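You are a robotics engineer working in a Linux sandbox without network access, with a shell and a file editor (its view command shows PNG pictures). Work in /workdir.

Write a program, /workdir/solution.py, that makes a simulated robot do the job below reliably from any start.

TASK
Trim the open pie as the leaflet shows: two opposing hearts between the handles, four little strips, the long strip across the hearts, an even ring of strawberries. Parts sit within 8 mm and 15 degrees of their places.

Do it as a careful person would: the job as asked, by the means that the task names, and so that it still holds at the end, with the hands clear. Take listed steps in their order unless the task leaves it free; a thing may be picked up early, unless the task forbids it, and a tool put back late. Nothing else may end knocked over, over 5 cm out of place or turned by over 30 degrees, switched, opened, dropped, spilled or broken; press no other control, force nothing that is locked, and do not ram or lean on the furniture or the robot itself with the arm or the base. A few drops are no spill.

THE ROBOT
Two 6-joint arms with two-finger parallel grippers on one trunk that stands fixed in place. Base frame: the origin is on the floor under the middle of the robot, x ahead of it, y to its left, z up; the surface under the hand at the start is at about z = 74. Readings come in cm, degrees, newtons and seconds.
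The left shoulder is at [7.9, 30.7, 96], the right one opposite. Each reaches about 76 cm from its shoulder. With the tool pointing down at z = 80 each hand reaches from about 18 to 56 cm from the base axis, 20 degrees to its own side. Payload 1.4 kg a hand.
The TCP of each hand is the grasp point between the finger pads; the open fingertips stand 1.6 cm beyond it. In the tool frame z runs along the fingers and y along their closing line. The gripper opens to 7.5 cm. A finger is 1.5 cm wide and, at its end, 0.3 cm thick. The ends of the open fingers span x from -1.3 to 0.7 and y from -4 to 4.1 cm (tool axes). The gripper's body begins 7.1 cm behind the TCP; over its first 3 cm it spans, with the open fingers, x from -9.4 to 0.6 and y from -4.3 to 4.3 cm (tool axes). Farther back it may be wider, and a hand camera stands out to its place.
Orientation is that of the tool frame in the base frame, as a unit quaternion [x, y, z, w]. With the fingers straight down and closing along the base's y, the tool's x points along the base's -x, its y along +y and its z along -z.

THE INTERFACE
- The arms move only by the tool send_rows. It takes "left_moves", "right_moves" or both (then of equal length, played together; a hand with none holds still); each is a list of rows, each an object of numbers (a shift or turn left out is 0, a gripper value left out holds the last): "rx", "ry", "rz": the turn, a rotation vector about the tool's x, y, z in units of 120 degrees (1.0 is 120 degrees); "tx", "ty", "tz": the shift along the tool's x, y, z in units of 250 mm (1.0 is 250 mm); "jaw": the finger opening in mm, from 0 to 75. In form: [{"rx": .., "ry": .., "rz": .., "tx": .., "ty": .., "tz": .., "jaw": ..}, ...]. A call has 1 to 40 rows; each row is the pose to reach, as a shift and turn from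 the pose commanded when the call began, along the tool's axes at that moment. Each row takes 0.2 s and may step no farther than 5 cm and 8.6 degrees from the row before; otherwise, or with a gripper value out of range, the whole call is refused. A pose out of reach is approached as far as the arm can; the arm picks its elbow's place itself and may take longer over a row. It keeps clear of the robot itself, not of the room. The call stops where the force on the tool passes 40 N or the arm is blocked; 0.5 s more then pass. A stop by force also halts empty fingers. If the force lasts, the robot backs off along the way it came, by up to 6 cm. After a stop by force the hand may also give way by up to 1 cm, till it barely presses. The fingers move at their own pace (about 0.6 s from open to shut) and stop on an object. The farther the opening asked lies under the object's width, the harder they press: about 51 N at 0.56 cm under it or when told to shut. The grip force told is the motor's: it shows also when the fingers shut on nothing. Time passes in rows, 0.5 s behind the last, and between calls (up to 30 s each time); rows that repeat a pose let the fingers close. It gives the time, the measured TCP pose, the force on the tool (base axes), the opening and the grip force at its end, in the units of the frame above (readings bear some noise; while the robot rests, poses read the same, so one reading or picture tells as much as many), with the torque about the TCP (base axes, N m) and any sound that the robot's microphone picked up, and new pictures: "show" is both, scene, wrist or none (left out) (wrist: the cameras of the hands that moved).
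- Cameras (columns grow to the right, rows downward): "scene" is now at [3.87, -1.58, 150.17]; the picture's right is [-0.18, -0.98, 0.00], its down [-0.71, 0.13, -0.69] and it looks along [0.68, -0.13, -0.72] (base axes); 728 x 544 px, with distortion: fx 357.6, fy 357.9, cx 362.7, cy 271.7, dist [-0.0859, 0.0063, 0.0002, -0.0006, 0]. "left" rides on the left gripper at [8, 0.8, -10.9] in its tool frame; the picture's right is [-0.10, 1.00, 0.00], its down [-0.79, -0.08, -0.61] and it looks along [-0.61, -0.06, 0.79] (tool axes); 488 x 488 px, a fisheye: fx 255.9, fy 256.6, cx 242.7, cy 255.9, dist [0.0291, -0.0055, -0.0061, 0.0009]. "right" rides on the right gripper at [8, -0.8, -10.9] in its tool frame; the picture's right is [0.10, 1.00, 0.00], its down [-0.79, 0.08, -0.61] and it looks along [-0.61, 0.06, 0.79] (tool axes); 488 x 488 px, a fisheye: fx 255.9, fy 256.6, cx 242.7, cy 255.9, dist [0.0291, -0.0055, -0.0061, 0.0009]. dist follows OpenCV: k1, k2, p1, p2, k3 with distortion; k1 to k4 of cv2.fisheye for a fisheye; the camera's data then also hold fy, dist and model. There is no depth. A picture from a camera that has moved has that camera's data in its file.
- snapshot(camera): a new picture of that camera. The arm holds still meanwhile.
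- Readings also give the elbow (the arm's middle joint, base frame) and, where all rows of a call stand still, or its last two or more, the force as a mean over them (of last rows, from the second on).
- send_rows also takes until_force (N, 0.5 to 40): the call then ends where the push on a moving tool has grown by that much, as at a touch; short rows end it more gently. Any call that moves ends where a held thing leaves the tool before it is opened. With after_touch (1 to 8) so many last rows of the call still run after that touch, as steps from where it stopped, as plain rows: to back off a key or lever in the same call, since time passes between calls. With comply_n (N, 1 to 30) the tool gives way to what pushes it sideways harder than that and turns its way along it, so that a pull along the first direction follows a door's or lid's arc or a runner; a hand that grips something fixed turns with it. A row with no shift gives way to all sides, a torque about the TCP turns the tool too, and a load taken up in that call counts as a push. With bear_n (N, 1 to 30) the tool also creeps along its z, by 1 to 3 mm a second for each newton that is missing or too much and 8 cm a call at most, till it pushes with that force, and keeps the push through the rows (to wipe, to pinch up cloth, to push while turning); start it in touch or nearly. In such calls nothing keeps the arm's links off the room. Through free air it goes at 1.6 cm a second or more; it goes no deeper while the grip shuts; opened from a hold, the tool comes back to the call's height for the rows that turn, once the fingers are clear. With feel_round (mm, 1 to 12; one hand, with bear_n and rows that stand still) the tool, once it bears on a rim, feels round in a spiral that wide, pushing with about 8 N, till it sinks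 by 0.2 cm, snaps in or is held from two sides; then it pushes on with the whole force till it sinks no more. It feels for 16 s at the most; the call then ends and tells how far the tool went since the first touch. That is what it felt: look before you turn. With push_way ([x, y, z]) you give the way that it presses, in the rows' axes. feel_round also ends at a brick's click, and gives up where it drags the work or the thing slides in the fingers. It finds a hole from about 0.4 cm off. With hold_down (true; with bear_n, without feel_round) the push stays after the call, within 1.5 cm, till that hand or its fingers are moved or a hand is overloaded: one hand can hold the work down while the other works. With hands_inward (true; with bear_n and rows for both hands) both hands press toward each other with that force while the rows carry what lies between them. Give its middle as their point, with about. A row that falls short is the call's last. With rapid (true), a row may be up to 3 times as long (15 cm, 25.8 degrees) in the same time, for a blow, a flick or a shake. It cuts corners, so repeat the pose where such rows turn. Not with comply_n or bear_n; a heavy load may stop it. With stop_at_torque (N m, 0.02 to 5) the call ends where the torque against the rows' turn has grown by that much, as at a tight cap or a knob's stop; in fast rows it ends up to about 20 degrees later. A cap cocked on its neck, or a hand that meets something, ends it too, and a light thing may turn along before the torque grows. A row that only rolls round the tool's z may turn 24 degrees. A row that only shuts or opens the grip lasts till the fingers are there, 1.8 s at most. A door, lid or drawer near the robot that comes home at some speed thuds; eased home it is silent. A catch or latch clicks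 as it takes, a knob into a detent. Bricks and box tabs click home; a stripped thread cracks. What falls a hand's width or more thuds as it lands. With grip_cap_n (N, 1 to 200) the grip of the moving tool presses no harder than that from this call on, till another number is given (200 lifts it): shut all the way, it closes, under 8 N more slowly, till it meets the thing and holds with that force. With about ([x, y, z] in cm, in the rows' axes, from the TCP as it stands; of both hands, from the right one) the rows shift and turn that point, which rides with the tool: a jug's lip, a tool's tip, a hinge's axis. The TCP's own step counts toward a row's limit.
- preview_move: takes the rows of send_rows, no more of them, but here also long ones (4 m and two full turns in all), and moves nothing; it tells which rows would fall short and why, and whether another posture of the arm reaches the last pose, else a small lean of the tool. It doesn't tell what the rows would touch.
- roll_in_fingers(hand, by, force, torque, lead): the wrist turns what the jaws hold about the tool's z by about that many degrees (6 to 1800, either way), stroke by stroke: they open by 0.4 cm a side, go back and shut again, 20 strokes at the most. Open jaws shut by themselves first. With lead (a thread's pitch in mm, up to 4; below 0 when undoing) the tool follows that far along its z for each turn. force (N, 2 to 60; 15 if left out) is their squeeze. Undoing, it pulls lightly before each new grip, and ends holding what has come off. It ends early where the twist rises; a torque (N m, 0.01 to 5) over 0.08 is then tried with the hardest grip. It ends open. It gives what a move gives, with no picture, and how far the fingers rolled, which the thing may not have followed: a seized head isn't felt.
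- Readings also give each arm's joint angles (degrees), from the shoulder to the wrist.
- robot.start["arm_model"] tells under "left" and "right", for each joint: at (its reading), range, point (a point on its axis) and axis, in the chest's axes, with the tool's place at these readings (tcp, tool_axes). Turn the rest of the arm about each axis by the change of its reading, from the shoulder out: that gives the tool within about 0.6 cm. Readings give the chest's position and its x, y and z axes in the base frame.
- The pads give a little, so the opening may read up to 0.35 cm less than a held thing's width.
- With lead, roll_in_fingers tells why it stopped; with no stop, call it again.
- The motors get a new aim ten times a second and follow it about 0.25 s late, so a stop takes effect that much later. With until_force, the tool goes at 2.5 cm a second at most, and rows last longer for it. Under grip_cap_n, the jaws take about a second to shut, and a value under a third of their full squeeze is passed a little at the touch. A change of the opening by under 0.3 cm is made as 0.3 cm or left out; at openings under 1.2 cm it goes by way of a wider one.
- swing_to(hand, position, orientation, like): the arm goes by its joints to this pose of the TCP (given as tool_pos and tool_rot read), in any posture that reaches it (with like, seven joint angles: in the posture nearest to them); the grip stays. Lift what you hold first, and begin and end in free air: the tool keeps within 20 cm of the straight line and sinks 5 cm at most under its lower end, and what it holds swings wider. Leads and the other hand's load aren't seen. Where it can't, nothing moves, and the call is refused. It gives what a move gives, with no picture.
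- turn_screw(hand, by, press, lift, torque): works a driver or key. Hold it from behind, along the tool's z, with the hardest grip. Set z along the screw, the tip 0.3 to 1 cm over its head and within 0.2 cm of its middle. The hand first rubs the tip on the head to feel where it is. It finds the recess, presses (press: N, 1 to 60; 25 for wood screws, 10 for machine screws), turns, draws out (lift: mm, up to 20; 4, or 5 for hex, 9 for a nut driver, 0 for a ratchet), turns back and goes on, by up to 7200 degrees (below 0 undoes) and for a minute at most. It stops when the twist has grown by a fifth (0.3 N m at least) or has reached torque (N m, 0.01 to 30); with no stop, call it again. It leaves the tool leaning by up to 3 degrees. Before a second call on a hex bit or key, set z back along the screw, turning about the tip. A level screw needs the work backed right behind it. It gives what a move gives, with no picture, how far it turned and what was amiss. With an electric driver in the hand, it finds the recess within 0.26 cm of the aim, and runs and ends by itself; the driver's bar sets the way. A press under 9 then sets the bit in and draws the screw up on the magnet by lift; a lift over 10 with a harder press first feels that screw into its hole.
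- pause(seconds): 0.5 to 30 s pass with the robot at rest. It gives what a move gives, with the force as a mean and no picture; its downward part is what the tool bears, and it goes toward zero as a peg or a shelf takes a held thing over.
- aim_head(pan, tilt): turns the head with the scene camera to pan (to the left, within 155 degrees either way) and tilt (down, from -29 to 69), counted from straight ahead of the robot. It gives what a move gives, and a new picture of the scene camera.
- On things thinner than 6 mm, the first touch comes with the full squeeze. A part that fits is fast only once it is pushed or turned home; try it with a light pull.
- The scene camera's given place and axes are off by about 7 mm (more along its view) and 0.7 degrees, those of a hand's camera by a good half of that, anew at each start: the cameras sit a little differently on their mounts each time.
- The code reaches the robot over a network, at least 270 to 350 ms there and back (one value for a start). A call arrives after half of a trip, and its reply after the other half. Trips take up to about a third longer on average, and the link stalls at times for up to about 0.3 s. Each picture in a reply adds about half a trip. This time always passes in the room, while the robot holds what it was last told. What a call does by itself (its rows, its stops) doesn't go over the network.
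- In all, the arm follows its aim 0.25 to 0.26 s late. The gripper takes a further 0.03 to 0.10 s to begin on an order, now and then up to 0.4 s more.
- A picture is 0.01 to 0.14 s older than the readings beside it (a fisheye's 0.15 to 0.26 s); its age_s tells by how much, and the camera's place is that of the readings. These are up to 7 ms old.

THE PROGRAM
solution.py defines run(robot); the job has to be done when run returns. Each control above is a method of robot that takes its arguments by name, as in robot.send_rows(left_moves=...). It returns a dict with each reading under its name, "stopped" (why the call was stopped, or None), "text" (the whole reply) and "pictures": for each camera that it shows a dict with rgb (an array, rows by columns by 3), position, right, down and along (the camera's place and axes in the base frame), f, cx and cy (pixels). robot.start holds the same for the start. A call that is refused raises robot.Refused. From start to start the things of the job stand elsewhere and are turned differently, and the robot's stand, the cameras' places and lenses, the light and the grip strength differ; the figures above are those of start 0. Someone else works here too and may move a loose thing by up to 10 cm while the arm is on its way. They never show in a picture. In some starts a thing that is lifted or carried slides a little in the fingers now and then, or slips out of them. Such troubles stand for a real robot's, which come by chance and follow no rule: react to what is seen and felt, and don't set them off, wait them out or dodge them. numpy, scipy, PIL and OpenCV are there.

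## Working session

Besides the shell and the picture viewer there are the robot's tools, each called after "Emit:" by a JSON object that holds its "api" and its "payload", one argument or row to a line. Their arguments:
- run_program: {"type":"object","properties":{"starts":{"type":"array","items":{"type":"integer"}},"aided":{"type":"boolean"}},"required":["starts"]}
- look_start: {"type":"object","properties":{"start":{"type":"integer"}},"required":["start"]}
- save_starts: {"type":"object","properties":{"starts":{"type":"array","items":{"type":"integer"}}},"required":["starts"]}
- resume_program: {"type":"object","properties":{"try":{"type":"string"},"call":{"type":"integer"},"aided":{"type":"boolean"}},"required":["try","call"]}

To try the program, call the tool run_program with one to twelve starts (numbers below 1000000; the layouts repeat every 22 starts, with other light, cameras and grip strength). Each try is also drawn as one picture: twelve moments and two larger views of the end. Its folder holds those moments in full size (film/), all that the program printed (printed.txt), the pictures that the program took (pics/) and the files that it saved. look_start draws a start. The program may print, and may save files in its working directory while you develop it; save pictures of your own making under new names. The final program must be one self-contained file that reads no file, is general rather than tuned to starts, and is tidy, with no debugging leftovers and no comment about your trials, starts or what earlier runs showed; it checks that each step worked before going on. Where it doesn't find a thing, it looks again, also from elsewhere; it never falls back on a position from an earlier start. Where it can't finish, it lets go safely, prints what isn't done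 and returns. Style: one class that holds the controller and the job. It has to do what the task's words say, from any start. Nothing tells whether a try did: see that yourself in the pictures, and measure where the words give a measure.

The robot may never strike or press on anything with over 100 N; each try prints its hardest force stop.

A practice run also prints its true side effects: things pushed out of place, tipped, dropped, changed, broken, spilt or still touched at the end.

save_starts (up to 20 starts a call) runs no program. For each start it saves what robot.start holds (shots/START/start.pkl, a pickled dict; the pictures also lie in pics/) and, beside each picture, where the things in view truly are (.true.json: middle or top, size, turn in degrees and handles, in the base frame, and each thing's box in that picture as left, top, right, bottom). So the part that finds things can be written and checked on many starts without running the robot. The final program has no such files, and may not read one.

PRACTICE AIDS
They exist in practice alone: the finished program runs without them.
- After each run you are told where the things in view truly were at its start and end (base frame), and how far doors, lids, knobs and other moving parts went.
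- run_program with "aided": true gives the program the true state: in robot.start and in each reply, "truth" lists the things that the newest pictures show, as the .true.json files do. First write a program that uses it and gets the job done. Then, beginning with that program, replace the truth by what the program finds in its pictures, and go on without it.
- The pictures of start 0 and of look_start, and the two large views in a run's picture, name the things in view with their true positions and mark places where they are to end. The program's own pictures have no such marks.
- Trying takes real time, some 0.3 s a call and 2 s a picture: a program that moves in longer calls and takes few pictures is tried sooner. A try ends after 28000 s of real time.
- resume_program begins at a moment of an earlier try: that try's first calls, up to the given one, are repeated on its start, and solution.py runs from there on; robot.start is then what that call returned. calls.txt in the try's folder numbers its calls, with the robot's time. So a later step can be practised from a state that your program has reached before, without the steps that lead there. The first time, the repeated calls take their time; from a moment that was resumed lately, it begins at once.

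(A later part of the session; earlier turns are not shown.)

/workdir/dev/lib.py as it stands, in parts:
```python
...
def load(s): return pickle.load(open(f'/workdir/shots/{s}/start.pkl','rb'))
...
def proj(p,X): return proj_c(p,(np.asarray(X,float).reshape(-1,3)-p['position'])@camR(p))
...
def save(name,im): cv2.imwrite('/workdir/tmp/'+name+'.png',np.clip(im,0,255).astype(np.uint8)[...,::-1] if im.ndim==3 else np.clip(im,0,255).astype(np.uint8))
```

View /workdir/tmp/a.png

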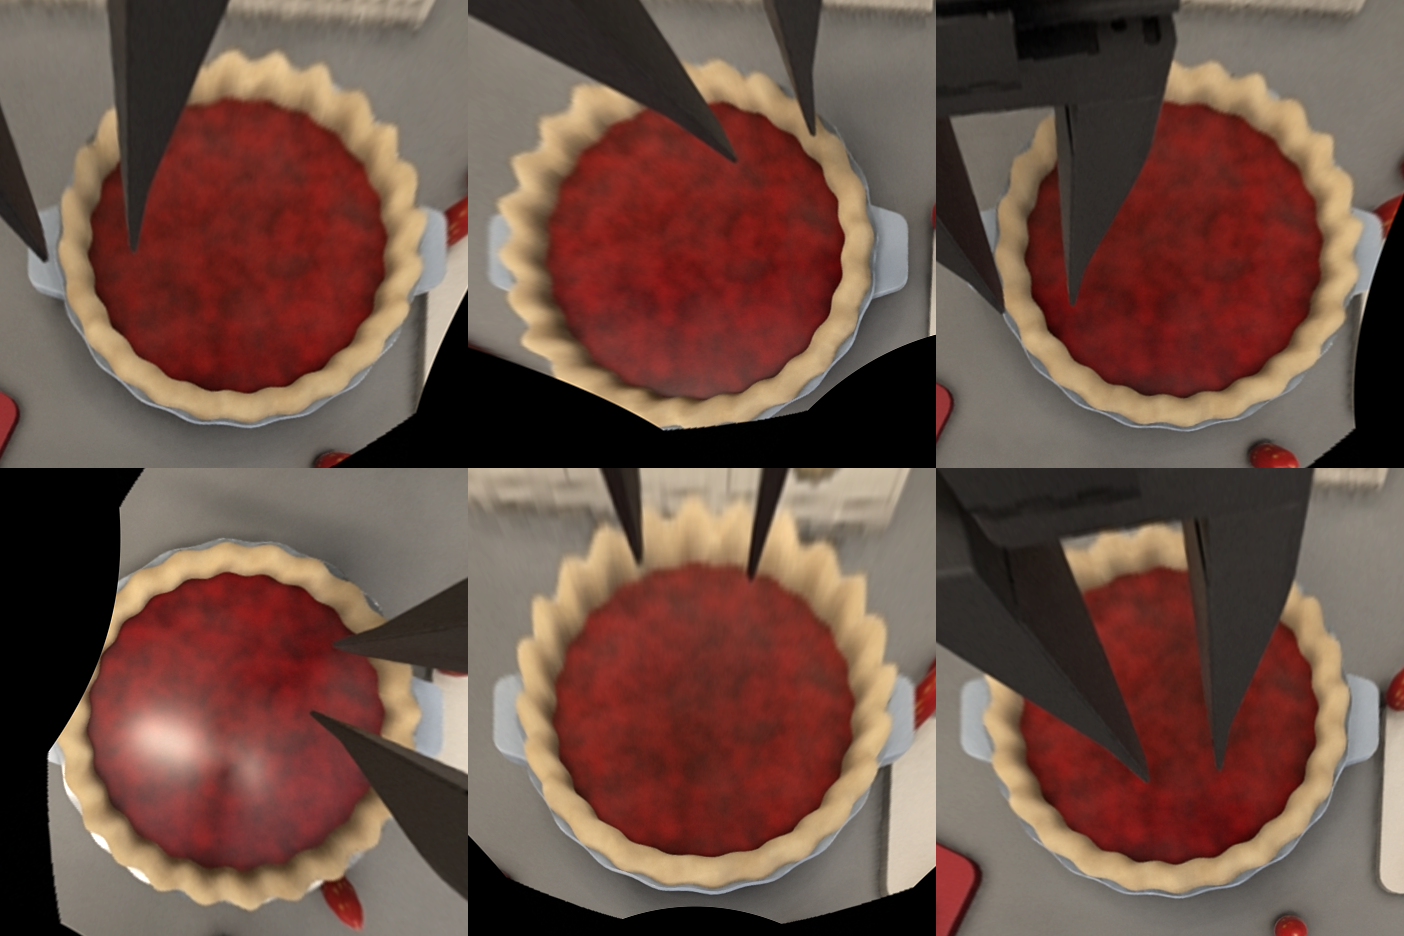

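```bash
cd /workdir; ls; ls dev runs; cat dev/lib.py; cat dev/base.py; cat dev/fit.py
```

```text
dev
pics
runs
shots
solution.py
start0
tmp
dev:
a1.py
a10.py
a2.py
a3.py
a4.py
a5.py
a6.py
a7.py
a8.py
a9.py
base.py
fit.py
lib.py

runs:
002_start1
004_start8
005_start8
006_start8
007_start8
008_start0
009_start0
010_start13
011_start20
011_start8
011_start9
import numpy as np, cv2, pickle, json
from scipy.spatial.transform import Rotation as Rot
def load(s): return pickle.load(open(f'/workdir/shots/{s}/start.pkl','rb'))
def truth(s):
    T={}
    for c in ['scene','left','right']:
        for t in json.load(open(f'/workdir/shots/{s}/pics/000_{c}.true.json'))['things']:
            T[(t['name'],tuple(t['centre']))]=t
    return list(T.values())
def camR(p): 
    R=np.array([p['right'],p['down'],p['along']],float).T
    u,_,v=np.linalg.svd(R); return u@v
def K(p): return np.array([[p['f'],0,p['cx']],[0,p['fy'],p['cy']],[0,0,1.]])
def rays_c(p,uv):
    uv=np.asarray(uv,float).reshape(-1,2)
    if p['model']=='fisheye':
        x=(uv[:,0]-p['cx'])/p['f']; y=(uv[:,1]-p['cy'])/p['fy']
        r=np.hypot(x,y)+1e-12; k=p['dist']; t=r.copy()
        for _ in range(8):
            t2=t*t; t=r/(1+t2*(k[0]+t2*(k[1]+t2*(k[2]+t2*k[3]))))
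        return np.c_[np.sin(t)*x/r,np.sin(t)*y/r,np.cos(t)]
    n=cv2.undistortPoints(uv.reshape(-1,1,2),K(p),np.asarray(p['dist'],float)).reshape(-1,2)
    d=np.c_[n,np.ones(len(n))]; return d/np.linalg.norm(d,axis=1,keepdims=True)
def proj_c(p,X):
    X=np.asarray(X,float).reshape(-1,3)
    if p['model']=='fisheye':
        r=np.hypot(X[:,0],X[:,1])+1e-12; t=np.arctan2(r,X[:,2]); k=p['dist']; t2=t*t
        td=t*(1+t2*(k[0]+t2*(k[1]+t2*(k[2]+t2*k[3]))))
        return np.c_[p['cx']+p['f']*td*X[:,0]/r,p['cy']+p['fy']*td*X[:,1]/r]
    x=X[:,0]/X[:,2]; y=X[:,1]/X[:,2]; k1,k2,p1,p2,k3=p['dist']; r2=x*x+y*y
    g=1+r2*(k1+r2*(k2+r2*k3))
    return np.c_[p['cx']+p['f']*(x*g+2*p1*x*y+p2*(r2+2*x*x)),p['cy']+p['fy']*(y*g+p1*(r2+2*y*y)+2*p2*x*y)]
def proj(p,X): return proj_c(p,(np.asarray(X,float).reshape(-1,3)-p['position'])@camR(p))
def onplane(p,uv,z):
    d=rays_c(p,uv)@camR(p).T; o=np.asarray(p['position'],float)
    return o+d*((z-o[2])/d[:,2])[:,None]
class Arm:
    def __init__(s,st,hand):
        m=st['arm_model'][hand]; idx=[0,1,3,4,5,6]
        s.at=np.array(m['at'])[idx]; s.rng=np.array(m['range'])[idx]
        s.pt=np.array(m['point'])[idx]+[0,0,96]; s.ax=np.array(m['axis'])[idx]; s.ax/=np.linalg.norm(s.ax,axis=1,keepdims=True)
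        s.tcp=np.array(m['tcp'])+[0,0,96]; s.R0=np.array(m['tool_axes']).T
    def fk(s,q,full=False):
        R=np.eye(3); t=np.zeros(3); P=[];A=[]
        for i in range(6):
            P.append(R@s.pt[i]+t);A.append(R@s.ax[i])
            Ri=cv2.Rodrigues(s.ax[i]*np.radians(q[i]-s.at[i]))[0]
            t=t+R@(s.pt[i]-Ri@s.pt[i]); R=R@Ri
        if full: return R@s.tcp+t,R@s.R0,np.array(P),np.array(A)
        return R@s.tcp+t,R@s.R0
    def ik(s,p,R,q0=None,n=60):
        q=np.array(s.at if q0 is None else q0,float)
        for _ in range(n):
            x,Rq,P,A=s.fk(q,True)
            e=np.r_[p-x,15*cv2.Rodrigues(R@Rq.T)[0].ravel()]
            if np.linalg.norm(e)<0.01: break
            J=np.vstack([np.cross(A,x-P).T,15*A.T])
            dq=np.degrees(np.linalg.solve(J.T@J+0.3*np.eye(6),J.T@e))
            dq*=min(1,20/np.abs(dq).max())
            q=np.clip(q+dq,s.rng[:,0],s.rng[:,1])
        return q,np.linalg.norm(e)
def toolR(az,tilt,roll=0):
    return (Rot.from_euler('z',az,degrees=True)*Rot.from_euler('y',180-tilt,degrees=True)*Rot.from_euler('z',roll,degrees=True)).as_matrix()
def pic(path):
    p=json.load(open(path.replace('.png','.json'))); p['rgb']=cv2.imread(path)[:,:,::-1].copy()
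    for k in ('position','right','down','along','dist'): p[k]=np.array(p[k],float)
    return p
def save(name,im): cv2.imwrite('/workdir/tmp/'+name+'.png',np.clip(im,0,255).astype(np.uint8)[...,::-1] if im.ndim==3 else np.clip(im,0,255).astype(np.uint8))
import numpy as np, cv2, pickle
from scipy.spatial.transform import Rotation as Rot
def toolR(az,tilt,roll=0):
    return (Rot.from_euler('z',az,degrees=True)*Rot.from_euler('y',180-tilt,degrees=True)*Rot.from_euler('z',roll,degrees=True)).as_matrix()
class Ctl:
    def __init__(s,robot):
        s.robot=robot; s.cmd={}; s.log=[]; s.last=robot.start
    def rec(s,h,r,tag):
        s.last=r; s.log.append(dict(tag=tag,h=h,cmd=s.cmd[h],r={k:v for k,v in r.items() if k not in('text',)}))
        if r['stopped']: print(tag,r['stopped'])
        return r
    def swing(s,h,p,R,tag='swing'):
        try: r=s.robot.swing_to(hand=h,position=[float(v) for v in p],orientation=list(Rot.from_matrix(R).as_quat()))
        except s.robot.Refused as e: print('refused',h,p,e); return
        s.cmd[h]=(np.array(p,float),R); return s.rec(h,r,tag)
    def move(s,h,p,R=None,step=3,hold=0,jaw=None,tag='move',**k):
        p0,R0=s.cmd[h]; R=R0 if R is None else R; p=np.array(p,float)
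        t=R0.T@(p-p0); w=Rot.from_matrix(R0.T@R).as_rotvec(degrees=True)
        n=int(max(1,np.ceil(np.linalg.norm(t)/step),np.ceil(np.linalg.norm(w)/7)))
        rows=[dict(zip(('tx','ty','tz','rx','ry','rz'),map(float,np.r_[t/25,w/120]*i/n))) for i in list(range(1,n+1))+[n]*hold]
        if jaw is not None:
            for x in rows: x['jaw']=jaw
        r=s.robot.send_rows(**{h+'_moves':rows},**k); s.cmd[h]=(p,R); return s.rec(h,r,tag)
    def by(s,h,d,**k): return s.move(h,s.cmd[h][0]+d,**k)
    def snap(s,h,tag='snap'):
        r=s.robot.snapshot(camera=h); s.log.append(dict(tag=tag,h=h,cmd=s.cmd.get(h),r=dict({k:v for k,v in s.last.items() if k!='pictures'},pictures=r['pictures'],truth=r.get('truth'))))
    def dump(s): pickle.dump(dict(start=s.robot.start,log=s.log),open('log.pkl','wb'))
from lib import *
from scipy import ndimage as ni
from scipy.spatial import ConvexHull
def prism(xy,z0,z1): return np.vstack([np.c_[xy,np.full(len(xy),z)] for z in (z0,z1)])
def box(a,b,r=0.0):
    t=np.radians(np.linspace(0,90,5 if r else 1))
    q=np.c_[a/2-r+r*np.cos(t),b/2-r+r*np.sin(t)]
    return np.vstack([q*s for s in ([1,1],[-1,1],[-1,-1],[1,-1])])
def heart(rho=1.3):
    t=np.radians(np.linspace(-47,90,9)); q=np.c_[2.5-rho+rho*np.cos(t),2.1-rho+rho*np.sin(t)]
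    return np.vstack([q,q*[-1,1],[[0,-2.1]]])
def revolve(prof,n=24):
    t=np.arange(n)*2*np.pi/n
    return np.vstack([np.c_[r*np.cos(t),r*np.sin(t),np.full(n,z)] for z,r in prof])
BP=[(0,.75),(.3,1.12),(.7,1.33),(1.1,1.4),(1.6,1.36),(2.1,1.2),(2.6,.93),(3.0,.62),(3.3,.27),(3.4,.05)]
SH={'thick pastry heart':prism(heart(),-.4,.4),'little pastry strip':prism(box(3.6,1.4),-.4,.4),'long pastry strip':prism(box(11.6,1.1),-.4,.4),'hulled strawberry':revolve(BP)-[0,0,1.7]}
def Rz(d): return Rot.from_euler('z',d,degrees=True).as_matrix()
def outline(X,o,gap=0.35):
    """silhouette samples (points, outward neighbours) of convex cloud X seen from o"""
    v=X-o; w=v.mean(0); w/=np.linalg.norm(w); a=np.cross(w,[.3,.8,.52]); a/=np.linalg.norm(a); b=np.cross(w,a)
    g=np.c_[v@a,v@b]/(v@w)[:,None]; H=X[ConvexHull(g).vertices]; H=np.vstack([H,H[:1]])
    s=np.r_[0,np.cumsum(np.linalg.norm(np.diff(H,axis=0),axis=1))]; u=np.arange(gap/2,s[-1],gap)
    P=np.array([np.interp(u,s,H[:,k]) for k in range(3)]).T; i=np.searchsorted(s,u)-1
    N=np.cross(H[i+1]-H[i],P-o); N/=np.linalg.norm(N,axis=1,keepdims=True)
    return P,N
def feat(p):
    im=cv2.GaussianBlur(p['rgb'].astype(np.float32),(0,0),0.7); return im
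def search(im,uv,n,reach,red_inside):
    s=np.arange(-reach-3,reach+3.01,0.5); U=(uv[:,None]+s[None,:,None]*n[:,None]).astype(np.float32)
    c=cv2.remap(im,U[...,0],U[...,1],cv2.INTER_LINEAR)
    rho=(c[...,0]-c[...,1])/(c[...,0]+c[...,1]+8); d=c[...,0]-c[...,1]
    sg=1 if red_inside else -1
    a,b=(rho[:,:-12],rho[:,12:]) if red_inside else (rho[:,12:],rho[:,:-12])
    other=(c[:,12:] if red_inside else c[:,:-12])
    g=sg*(d[:,5:-7]-d[:,7:-5]); ok=(a>.38)&(b<.28)&(other[...,1]>55)
    g=np.where(ok,g,0); k=g.argmax(1); i=np.arange(len(k)); kk=np.clip(k,1,g.shape[1]-2)
    y0,y1,y2=g[i,kk-1],g[i,kk],g[i,kk+1]; den=y0-2*y1+y2
    sub=np.where((y0>0)&(y2>0)&(den<0),0.5*(y0-y2)/np.minimum(den,-1e-6),0)
    return s[6:-6][kk]+0.5*np.clip(sub,-1,1),(g[i,k]>5)&(k==kk)
def campose(p,x):
    R=Rot.from_rotvec(x[3:6],degrees=True).as_matrix()@camR(p); return p['position']+x[:3],R
def fitcam(p,objs,x0=None,reaches=(22,14,8,4,3,3),extra=None):
    im=feat(p); x=np.zeros(6) if x0 is None else x0.copy(); W=np.diag([1/1.5]*3+[1/4.]*3)
    for reach in reaches:
        o,R=campose(p,x); A=[];B=[];NN=[];ID=[]
        for j,(X,red) in enumerate(objs):
            if np.linalg.norm(X.mean(0)-o)>60 or ((X.mean(0)-o)@R)[2]<1: continue
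            P,N=outline(X,o); uv=proj_c(p,(P-o)@R); n=proj_c(p,(P+.02*N-o)@R)-uv; n/=np.linalg.norm(n,axis=1,keepdims=True)
            d,ok=search(im,uv,n,reach,red); A.append(P[ok]);B.append((uv+d[:,None]*n)[ok]);NN.append(n[ok]);ID+= [j]*ok.sum()
        if not ID or len(ID)<40: return None
        A,B,NN=map(np.vstack,(A,B,NN))
        def res(x):
            o,R=campose(p,x); return ((proj_c(p,(A-o)@R)-B)*NN).sum(1)
        for it in range(5):
            r=res(x); J=np.array([(res(x+1e-3*e)-r)/1e-3 for e in np.eye(6)]).T
            w=1/(1+(r/max(1,reach/3))**2)/9
            H=J.T@(w[:,None]*J)+W@W; x=x-np.linalg.solve(H,J.T@(w*r)+W@W@x)
    return x,np.linalg.inv(H),r,np.array(ID),B
def objects(T):
    O=[]
    for t in T:
        if t['tilt']==0: O.append((SH[t['name']]@Rz(t['yaw']).T+t['centre'],'straw' in t['name']))
    return O
```

```bash
cd /workdir; cat solution.py; cat dev/a8.py; cat dev/a10.py
```

```text
import numpy as np, cv2, pickle
from scipy.spatial.transform import Rotation as Rot
def toolR(az,tilt,roll=0):
    return (Rot.from_euler('z',az,degrees=True)*Rot.from_euler('y',180-tilt,degrees=True)*Rot.from_euler('z',roll,degrees=True)).as_matrix()
class Ctl:
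    def __init__(s,robot):
        s.robot=robot; s.cmd={}; s.log=[]; s.last=robot.start
    def rec(s,h,r,tag):
        s.last=r; s.log.append(dict(tag=tag,h=h,cmd=s.cmd[h],r={k:v for k,v in r.items() if k not in('text',)}))
        if r['stopped']: print(tag,r['stopped'])
        return r
    def swing(s,h,p,R,tag='swing'):
        try: r=s.robot.swing_to(hand=h,position=[float(v) for v in p],orientation=list(Rot.from_matrix(R).as_quat()))
        except s.robot.Refused as e: print('refused',h,p,e); return
        s.cmd[h]=(np.array(p,float),R); return s.rec(h,r,tag)
    def move(s,h,p,R=None,step=3,hold=0,jaw=None,tag='move',**k):
        p0,R0=s.cmd[h]; R=R0 if R is None else R; p=np.array(p,float)
        t=R0.T@(p-p0); w=Rot.from_matrix(R0.T@R).as_rotvec(degrees=True)
        n=int(max(1,np.ceil(np.linalg.norm(t)/step),np.ceil(np.linalg.norm(w)/7)))
        rows=[dict(zip(('tx','ty','tz','rx','ry','rz'),map(float,np.r_[t/25,w/120]*i/n))) for i in list(range(1,n+1))+[n]*hold]
        if jaw is not None:
            for x in rows: x['jaw']=jaw
        r=s.robot.send_rows(**{h+'_moves':rows},**k); s.cmd[h]=(p,R); return s.rec(h,r,tag)
    def by(s,h,d,**k): return s.move(h,s.cmd[h][0]+d,**k)
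    def snap(s,h,tag='snap'):
        r=s.robot.snapshot(camera=h); s.log.append(dict(tag=tag,h=h,cmd=s.cmd.get(h),r=dict({k:v for k,v in s.last.items() if k!='pictures'},pictures=r['pictures'],truth=r.get('truth'))))
    def dump(s): pickle.dump(dict(start=s.robot.start,log=s.log),open('log.pkl','wb'))
class Arm:
    def __init__(s,st,hand):
        m=st['arm_model'][hand]; idx=[0,1,3,4,5,6]
        s.at=np.array(m['at'])[idx]; s.rng=np.array(m['range'])[idx]
        s.pt=np.array(m['point'])[idx]+[0,0,96]; s.ax=np.array(m['axis'])[idx]; s.ax/=np.linalg.norm(s.ax,axis=1,keepdims=True)
        s.tcp=np.array(m['tcp'])+[0,0,96]; s.R0=np.array(m['tool_axes']).T
    def fk(s,q,full=False):
        R=np.eye(3); t=np.zeros(3); P=[];A=[]
        for i in range(6):
            P.append(R@s.pt[i]+t);A.append(R@s.ax[i])
            Ri=cv2.Rodrigues(s.ax[i]*np.radians(q[i]-s.at[i]))[0]
            t=t+R@(s.pt[i]-Ri@s.pt[i]); R=R@Ri
        if full: return R@s.tcp+t,R@s.R0,np.array(P),np.array(A)
        return R@s.tcp+t,R@s.R0
    def ik(s,p,R,q0=None,n=60):
        q=np.array(s.at if q0 is None else q0,float)
        for _ in range(n):
            x,Rq,P,A=s.fk(q,True)
            e=np.r_[p-x,15*cv2.Rodrigues(R@Rq.T)[0].ravel()]
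            if np.linalg.norm(e)<0.01: break
            J=np.vstack([np.cross(A,x-P).T,15*A.T])
            dq=np.degrees(np.linalg.solve(J.T@J+0.3*np.eye(6),J.T@e))
            dq*=min(1,20/np.abs(dq).max())
            q=np.clip(q+dq,s.rng[:,0],s.rng[:,1])
        return q,np.linalg.norm(e)
def run(robot):
    c=Ctl(robot); rng=np.random.default_rng(1)
    T=robot.start['truth']
    P=np.mean([t['centre'] for t in T if 'pastry' in t['name']],0); B=np.mean([t['centre'] for t in T if 'straw' in t['name']],0)
    c.swing('left',[30,45,97],toolR(0,5)); c.swing('right',[30,-45,97],toolR(0,5))
    for h,sy in (('left',1),('right',-1)):
        a=Arm(robot.start,h); n=0; q=a.at
        c.by(h,0,jaw=35,hold=2)
        while n<24:
            C=P if h=='left' else (B if n<12 else np.array([60,-15,0]) if P[1]>10 else np.array([50,-35,0]))
            p=np.array([C[0]+rng.uniform(-8,10),C[1]+rng.uniform(-10,10),rng.uniform(84,92)])
            az=np.degrees(np.arctan2(p[1]-30*sy,p[0]-6))
            R=toolR(az+rng.uniform(-110,110)*(n%2),rng.uniform(-10,45))
            qq,e=a.ik(p,R,[0,40,90,40,90,0])
            if e>0.02 or qq[2]<22 or np.any(qq<a.rng[:,0]+3) or np.any(qq>a.rng[:,1]-3) or (p+R@[9,0,-11])[2]<86: continue
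            c.move(h,c.cmd[h][0]+[0,0,0.01])
            if c.swing(h,p,R) is None: continue
            c.rec(h,robot.pause(seconds=0.5),'pause'); c.snap(h); n+=1
        c.swing(h,[30,45*sy,97],toolR(0,5))
    c.rec('left',robot.aim_head(pan=-10,tilt=55),'head')
    c.rec('left',robot.aim_head(pan=10,tilt=60),'head')
    c.dump()
from fit import *
from scipy.optimize import least_squares
np.set_printoptions(precision=2,suppress=True,linewidth=200)
out=pickle.load(open('/workdir/tmp/cal.pkl','rb'))
def design(a,q,qc,p,R,tcp):
    x,Rq,P,A=a.fk(q,True); o=p['position']; k=np.pi/180
    Jq=np.vstack([np.cross(A,o-P).T*k,A.T])
    Jc=np.zeros((6,6)); Jc[:3,:3]=R; Jc[3:,3:]=R
    Jb=np.eye(6); Jb[:3,3:]=np.cross(np.eye(3),o-P[0]).T*k
    ms=[(1,(P[1]+P[2])/2,1.2),(2,(P[2]+P[3])/2,0.9),(3,P[3],0.5),(4,P[5],0.4),(5,x+Rq@[-4.4,0,-9],0.8)]
    tau=np.array([sum(m*np.cross(c-P[j],[0,0,-9.8])@A[j] for i,c,m in ms if i>=j)/100 for j in range(6)])
    sg=np.clip((qc-q)/np.array([.25,.75,.6,.4,.4,.5]),-1,1)
    return dict(q=Jq,cam=Jc,base=Jb,sag=Jq*tau,back=Jq*sg,play=Jq*np.tanh(tau/0.1)),tau
SD=dict(q=[2]*6,cam=[.3]*3+[.4]*3,base=[1.2]*3+[.7]*3,sag=[0,.2,.2,1,1,1],back=[.4]*6,play=[0,0,0,.5,.5,.5])
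for s in (8,9,20):
  D=pickle.load(open(f'/workdir/runs/011_start{s}/log.pkl','rb')); S=[e for e in D['log'] if e['tag']=='snap']
  for h in ('left','right'):
    a=Arm(D['start'],h); L=[]
    for i,hh,q,x,C in out[s]:
        if hh!=h: continue
        e=S[i]; p=e['r']['pictures'][h]; R=Rot.from_quat(e['r'][h+'_tool_rot']).as_matrix()
        qc,_=a.ik(*e['cmd'],q); J,tau=design(a,q,qc,p,R,np.array(e['r'][h+'_tool_pos']))
        L.append((J,x,np.linalg.cholesky(np.linalg.inv(C*0.3+np.diag([.03]*3+[.05]*3)**2)).T))
    for keys in (['q','cam','base'],['q','cam','base','sag','back','play']):
        sd=np.concatenate([SD[k] for k in keys])+1e-6
        A=np.vstack([W@np.hstack([J[k] for k in keys]) for J,x,W in L]); b=np.concatenate([W@x for J,x,W in L])
        th=np.linalg.solve(A.T@A+np.diag(1/sd**2),A.T@b)
        r=np.array([x-np.hstack([J[k] for k in keys])@th for J,x,W in L])
        print(s,h[0],len(L),'+'.join(keys).ljust(20),'chi %.2f'%np.sqrt(np.mean((A@th-b)**2)),r.std(0),''.join('\n      %s %s'%(k,th[6*i:6*i+6]) for i,k in enumerate(keys)) if len(keys)>3 else '')
from lib import *
V=pickle.load(open('/workdir/tmp/views.pkl','rb'))
def ortho(p,c,z,half=18,s=13):
    u=np.arange(-half,half,1/s); Y,X=np.meshgrid(-u,-u)
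    uv=proj(p,np.c_[X.ravel()+c[0],Y.ravel()+c[1],np.full(X.size,z)]).reshape(X.shape+(2,)).astype(np.float32)
    return cv2.remap(p['rgb'],uv[...,0],uv[...,1],cv2.INTER_CUBIC).astype(float)
if __name__=='__main__':
  W=[p for p in V if p['s']==8 and p['h']=='right' and p['i']>=36]
  for p in W: print(p['i'],p['position'].round(1),p['along'].round(2))
  from scipy.optimize import minimize
  # filling height by photo consistency
  for z in np.arange(76.6,79.2,0.2):
    O=[ortho(p,(52.5,-35),z,7,8) for p in W]; ok=[(o[...,0]>2.5*o[...,1]+5) for o in O]
    H=[cv2.GaussianBlur(o[...,0],(0,0),1)-cv2.GaussianBlur(o[...,0],(0,0),5) for o in O]; ok=[cv2.erode(k.astype(np.uint8),np.ones((21,21)))>0 for k in ok]
    c=[np.corrcoef(H[i][ok[i]&ok[j]],H[j][ok[i]&ok[j]])[0,1] for i in range(len(W)) for j in range(i) if (ok[i]&ok[j]).sum()>2000]
    print('%.1f %.3f'%(z,np.mean(c)),end=' | ')
  ims=[ortho(p,(52.5,-35),77.8) for p in W[:6]]
  save('a',np.vstack([np.hstack(ims[:3]),np.hstack(ims[3:])])*1.3)
```

View /workdir/start0/pics/000_scene.png

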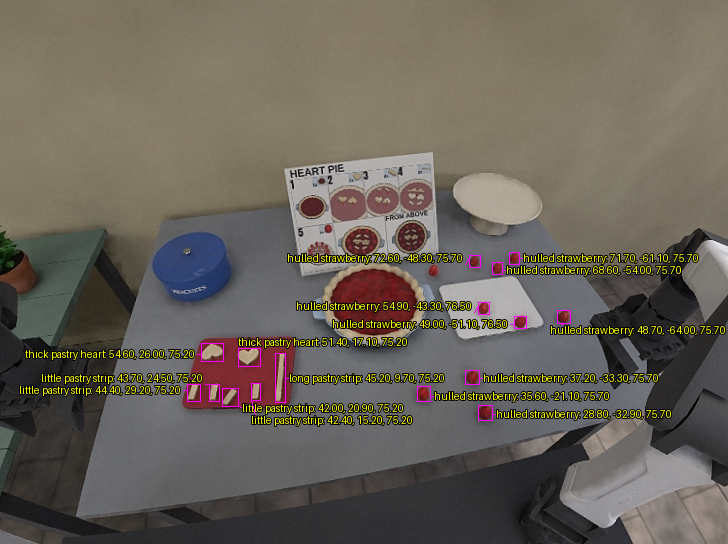

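```bash
cd /workdir/dev; ls ../tmp | head -80; cat a9.py; python -c "
from lib import *
a=np.load('/workdir/tmp/above.npy'); print(a.shape,a.dtype,a.max()); save('a',a)
"
```

```text
a.png
above.npy
cal.pkl
m0.png
m1.png
m2.png
m3.png
m4.png
views.pkl
z0.png
exec(open('a8.py').read().split('for s in (8,9,20)')[0])
V=[]
keys=['q','cam','base','sag','back','play']
for s in (8,9,20):
  D=pickle.load(open(f'/workdir/runs/011_start{s}/log.pkl','rb')); S=[e for e in D['log'] if e['tag']=='snap']
  for h in ('left','right'):
    a=Arm(D['start'],h); JJ={}
    for i,e in enumerate(S):
        if e['h']!=h: continue
        p=e['r']['pictures'][h]; R=Rot.from_quat(e['r'][h+'_tool_rot']).as_matrix(); q=np.array(e['r'][h+'_joint angles'])[[0,1,3,4,5,6]]
        qc,_=a.ik(*e['cmd'],q); J,tau=design(a,q,qc,p,R,np.array(e['r'][h+'_tool_pos'])); JJ[i]=np.hstack([J[k] for k in keys])
    L=[(JJ[i],x,np.linalg.cholesky(np.linalg.inv(C*0.3+np.diag([.03]*3+[.05]*3)**2)).T) for i,hh,q,x,C in out[s] if hh==h]
    sd=np.concatenate([SD[k] for k in keys])+1e-6
    A=np.vstack([W@J for J,x,W in L]); b=np.concatenate([W@x for J,x,W in L]); th=np.linalg.solve(A.T@A+np.diag(1/sd**2),A.T@b)
    for i,J in JJ.items():
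        p=dict(S[i]['r']['pictures'][h]); o,R=campose(p,J@th); p.update(position=o,right=R[:,0],down=R[:,1],along=R[:,2],s=s,h=h,i=i,mount=th[6:12]); V.append(p)
pickle.dump(V,open('/workdir/tmp/views.pkl','wb'))
(901, 901, 3) float64 257.37117633325454
```

View /workdir/tmp/a.png

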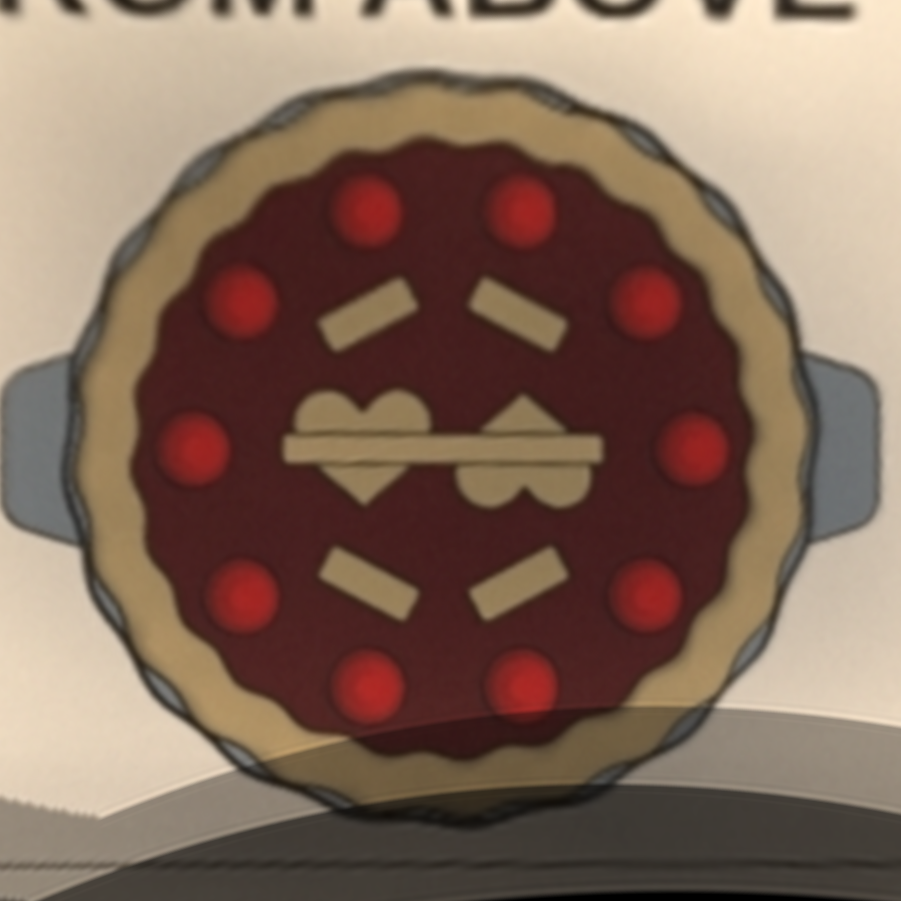

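```bash
cd /workdir/dev; python -c "
from lib import *
V=pickle.load(open('/workdir/tmp/views.pkl','rb'))
W=[p for p in V if p['s']==8 and p['h']=='right' and p['i']>=36]
for p in W: print(p['i'],p['position'].round(1),p['along'].round(2))
ims=[p['rgb'][::-1,::-1] for p in W]
save('a',np.vstack([np.hstack(ims[i*3:i*3+3]) for i in range(2)]))
print({k:v for k,v in W[0].items() if k!='rgb'})
D=pickle.load(open('/workdir/runs/011_start8/log.pkl','rb')); e=D['log'][6]; print({k:v for k,v in e['r'].items() if k not in('pictures','truth')})
e=[e for e in D['log'] if e['tag']=='snap'][0]; print({k:v for k,v in e['r']['pictures']['left'].items() if k!='rgb'})
for s in range(0,22,3):
    st=load(s); print(st['chest position'],st['chest axes'][0])
"
```

```text
36 [ 33.3 -28.8  96. ] [ 0.77  0.17 -0.61]
37 [ 43.4 -49.6  93.3] [ 0.75  0.37 -0.55]
38 [ 38.6 -28.1  96.3] [ 0.52  0.14 -0.84]
39 [ 56.9 -31.6  96.2] [-0.19 -0.57 -0.8 ]
40 [ 32.6 -34.3  90. ] [ 0.97 -0.05 -0.25]
41 [ 36.3 -40.4  95.7] [ 0.61  0.19 -0.77]
42 [ 35.6 -37.7  91.1] [ 0.85 -0.11 -0.52]
43 [ 46.4 -34.4  94.1] [ 0.16 -0.73 -0.67]
44 [ 38.3 -29.6  90.6] [ 0.93  0.11 -0.36]
45 [ 36.6 -49.5 101.7] [ 0.51  0.48 -0.71]
46 [ 34.9 -36.9  95.6] [ 0.73 -0.06 -0.68]
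47 [ 41.4 -20.2 100. ] [ 0.11 -0.53 -0.84]
{'position': array([ 33.29215433, -28.82131507,  96.03565652]), 'right': array([-0.21168151,  0.97733123, -0.00382257]), 'down': array([0.59602219, 0.13219101, 0.79201205]), 'along': array([ 0.77456341,  0.16537597, -0.61049349]), 'f': 255.9, 'cx': 242.7, 'cy': 255.9, 'fy': 256.6, 'dist': array([ 0.0291, -0.0055, -0.0061,  0.0009]), 'model': 'fisheye', 'age_s': 0.227, 's': 8, 'h': 'right', 'i': 36, 'mount': array([-0.23152619, -0.61942482,  0.1170856 , -0.54681071, -0.08402966,
        0.24308014])}
{'stopped': None, 'text': 't: 9.0\nleft_tool_pos: [36.85, 8.81, 85.42]\nleft_tool_rot: [0.297, 0.953, -0.025, 0.06]\nleft_ft_force: [-3.3, 3.1, 0.5]\nleft_mean force: [-2.92, 2.16, 0.19]\nleft_wrist_torque: [-0.02, 0.04, -0.05]\nleft_gripper_width: 3.5\nleft_grip_force: 0.1\nleft_joint angles: [34.2, 29.9, 0.0, 95.0, 47.7, 89.3, -0.4]\nleft_elbow: [18.49, 21.48, 118.9]\nright_tool_pos: [29.72, -45.01, 97.03]\nright_tool_rot: [-0.002, 0.999, -0.003, 0.039]\nright_ft_force: [-2.7, 1.4, -1.9]\nright_mean force: [-2.67, 1.08, -1.34]\nright_wrist_torque: [0.01, 0.04, 0.03]\nright_gripper_width: 7.5\nright_grip_force: 0.1\nright_joint angles: [-29.1, 6.4, 0.0, 99.4, 70.1, 88.0, -29.3]\nright_elbow: [10.3, -32.41, 122.19]\nchest position: [0.0, -0.0, 96.01]\nchest axes: [[1.0, 0.0, 0.0], [0.0, 1.0, 0.0], [0.0, 0.0, 1.0]]\nhead pan, tilt: [-38.3, 55.8]', 't': 9.0, 'left_tool_pos': [36.85, 8.81, 85.42], 'left_tool_rot': [0.297, 0.953, -0.025, 0.06], 'left_ft_force': [-3.3, 3.1, 0.5], 'left_mean force': [-2.92, 2.16, 0.19], 'left_wrist_torque': [-0.02, 0.04, -0.05], 'left_gripper_width': 3.5, 'left_grip_force': 0.1, 'left_joint angles': [34.2, 29.9, 0.0, 95.0, 47.7, 89.3, -0.4], 'left_elbow': [18.49, 21.48, 118.9], 'right_tool_pos': [29.72, -45.01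, 97.03], 'right_tool_rot': [-0.002, 0.999, -0.003, 0.039], 'right_ft_force': [-2.7, 1.4, -1.9], 'right_mean force': [-2.67, 1.08, -1.34], 'right_wrist_torque': [0.01, 0.04, 0.03], 'right_gripper_width': 7.5, 'right_grip_force': 0.1, 'right_joint angles': [-29.1, 6.4, 0.0, 99.4, 70.1, 88.0, -29.3], 'right_elbow': [10.3, -32.41, 122.19], 'chest position': [0.0, -0.0, 96.01], 'chest axes': [[1.0, 0.0, 0.0], [0.0, 1.0, 0.0], [0.0, 0.0, 1.0]], 'head pan, tilt': [-38.3, 55.8]}
{'position': array([29.7 , 15.02, 95.18]), 'right': array([0.6457, 0.7636, 0.0018]), 'down': array([ 0.5377, -0.4564,  0.7089]), 'along': array([ 0.5422, -0.4568, -0.7053]), 'f': 255.9, 'cx': 242.7, 'cy': 255.9, 'fy': 256.6, 'dist': array([ 0.0291, -0.0055, -0.0061,  0.0009]), 'model': 'fisheye', 'age_s': 0.22}
[-0.01, 0.01, 95.99] [1.0, -0.0004, 0.0]
[-0.01, -0.0, 96.02] [1.0, -0.0004, 0.0]
[0.02, -0.01, 96.01] [1.0, -0.0004, 0.0]
[0.01, -0.0, 96.0] [1.0, -0.0004, 0.0]
[-0.01, 0.0, 96.0] [1.0, -0.0004, 0.0]
[-0.0, -0.0, 96.0] [1.0, 0.0, 0.0]
[-0.01, -0.0, 96.0] [1.0, -0.0004, 0.0]
[0.01, 0.01, 96.0] [1.0, -0.0004, 0.0]
```

View /workdir/tmp/a.png

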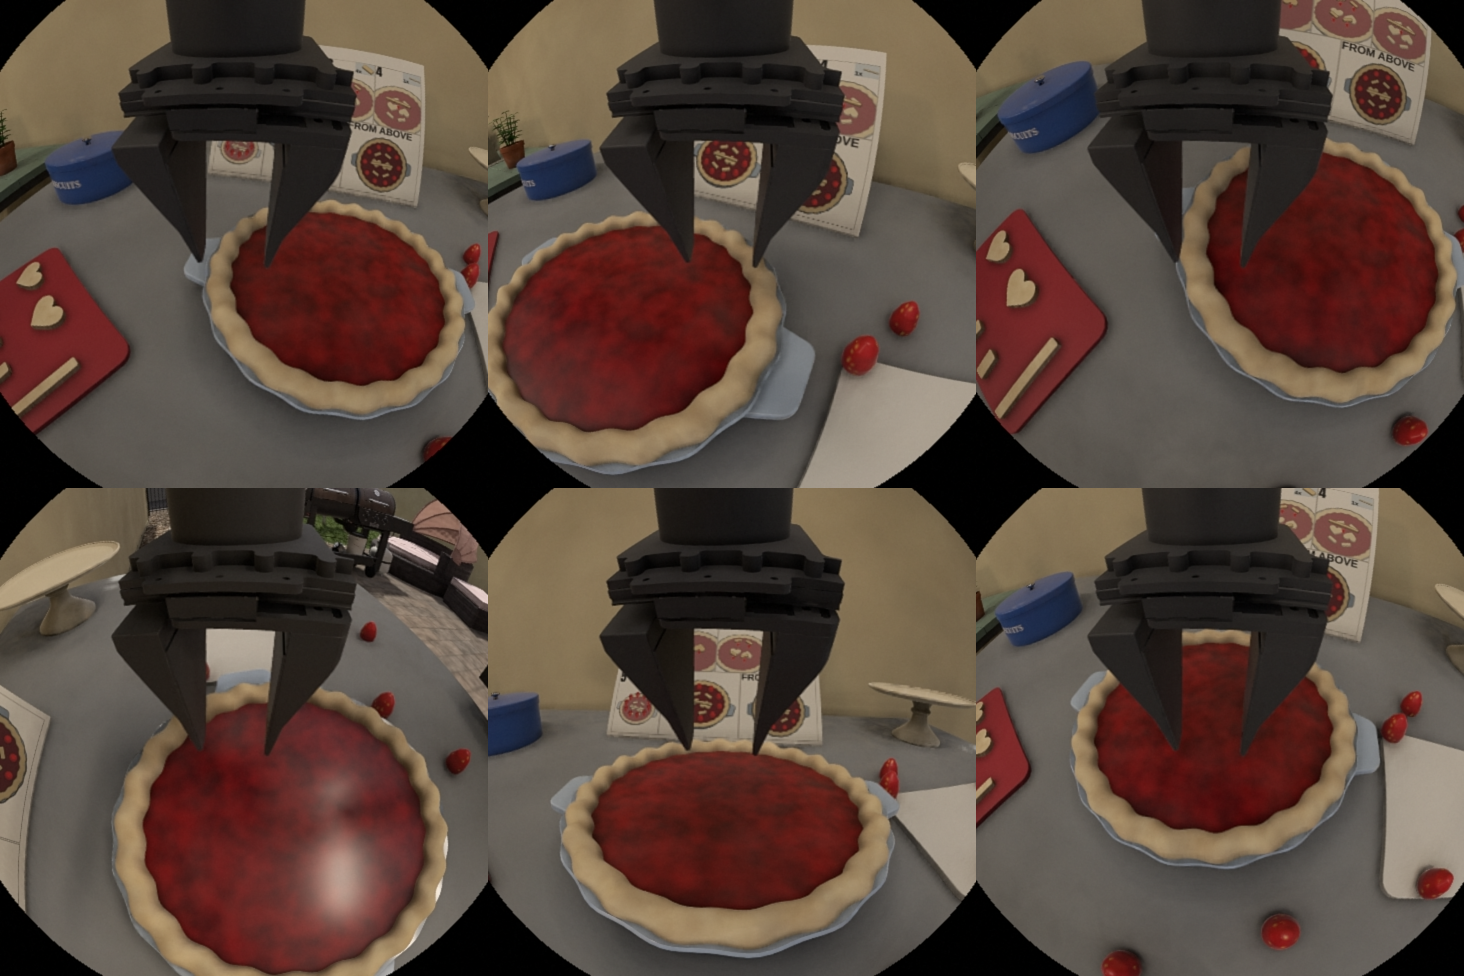

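```bash
cd /workdir/dev; python -c "
from lib import *
def top(p,z=74,s=3.6):
    X,Y=np.meshgrid(np.arange(105,12,-1/s),np.arange(55,-80,-1/s),indexing='ij')
    uv=proj(p,np.c_[X.ravel(),Y.ravel(),np.full(X.size,z)]).reshape(X.shape+(2,)).astype(np.float32)
    return cv2.remap(p['rgb'],uv[...,0],uv[...,1],cv2.INTER_CUBIC)
ims=[]
for s in range(24):
    im=top(load(s)['pictures']['scene']).copy(); cv2.putText(im,str(s),(5,20),0,.7,(255,255,0),2); ims.append(im)
save('m0',np.vstack([np.hstack(ims[i*4:i*4+4]) for i in range(3)]))
save('m1',np.vstack([np.hstack(ims[i*4:i*4+4]) for i in range(3,6)]))
print([load(s)['head pan, tilt'] for s in range(22)])
"
```

```text
[[-10.5, 46.0], [-19.7, 59.5], [7.2, 57.3], [-7.3, 57.3], [-22.0, 54.1], [-30.4, 55.6], [-3.2, 52.0], [-11.8, 63.4], [-38.3, 55.8], [-11.2, 57.5], [-13.3, 59.1], [-13.8, 59.1], [-7.6, 56.9], [-4.2, 56.2], [-2.2, 64.7], [-7.1, 57.3], [-13.0, 58.8], [-8.0, 56.4], [-10.0, 46.5], [-4.0, 56.0], [-8.8, 55.6], [-5.1, 55.1]]
```

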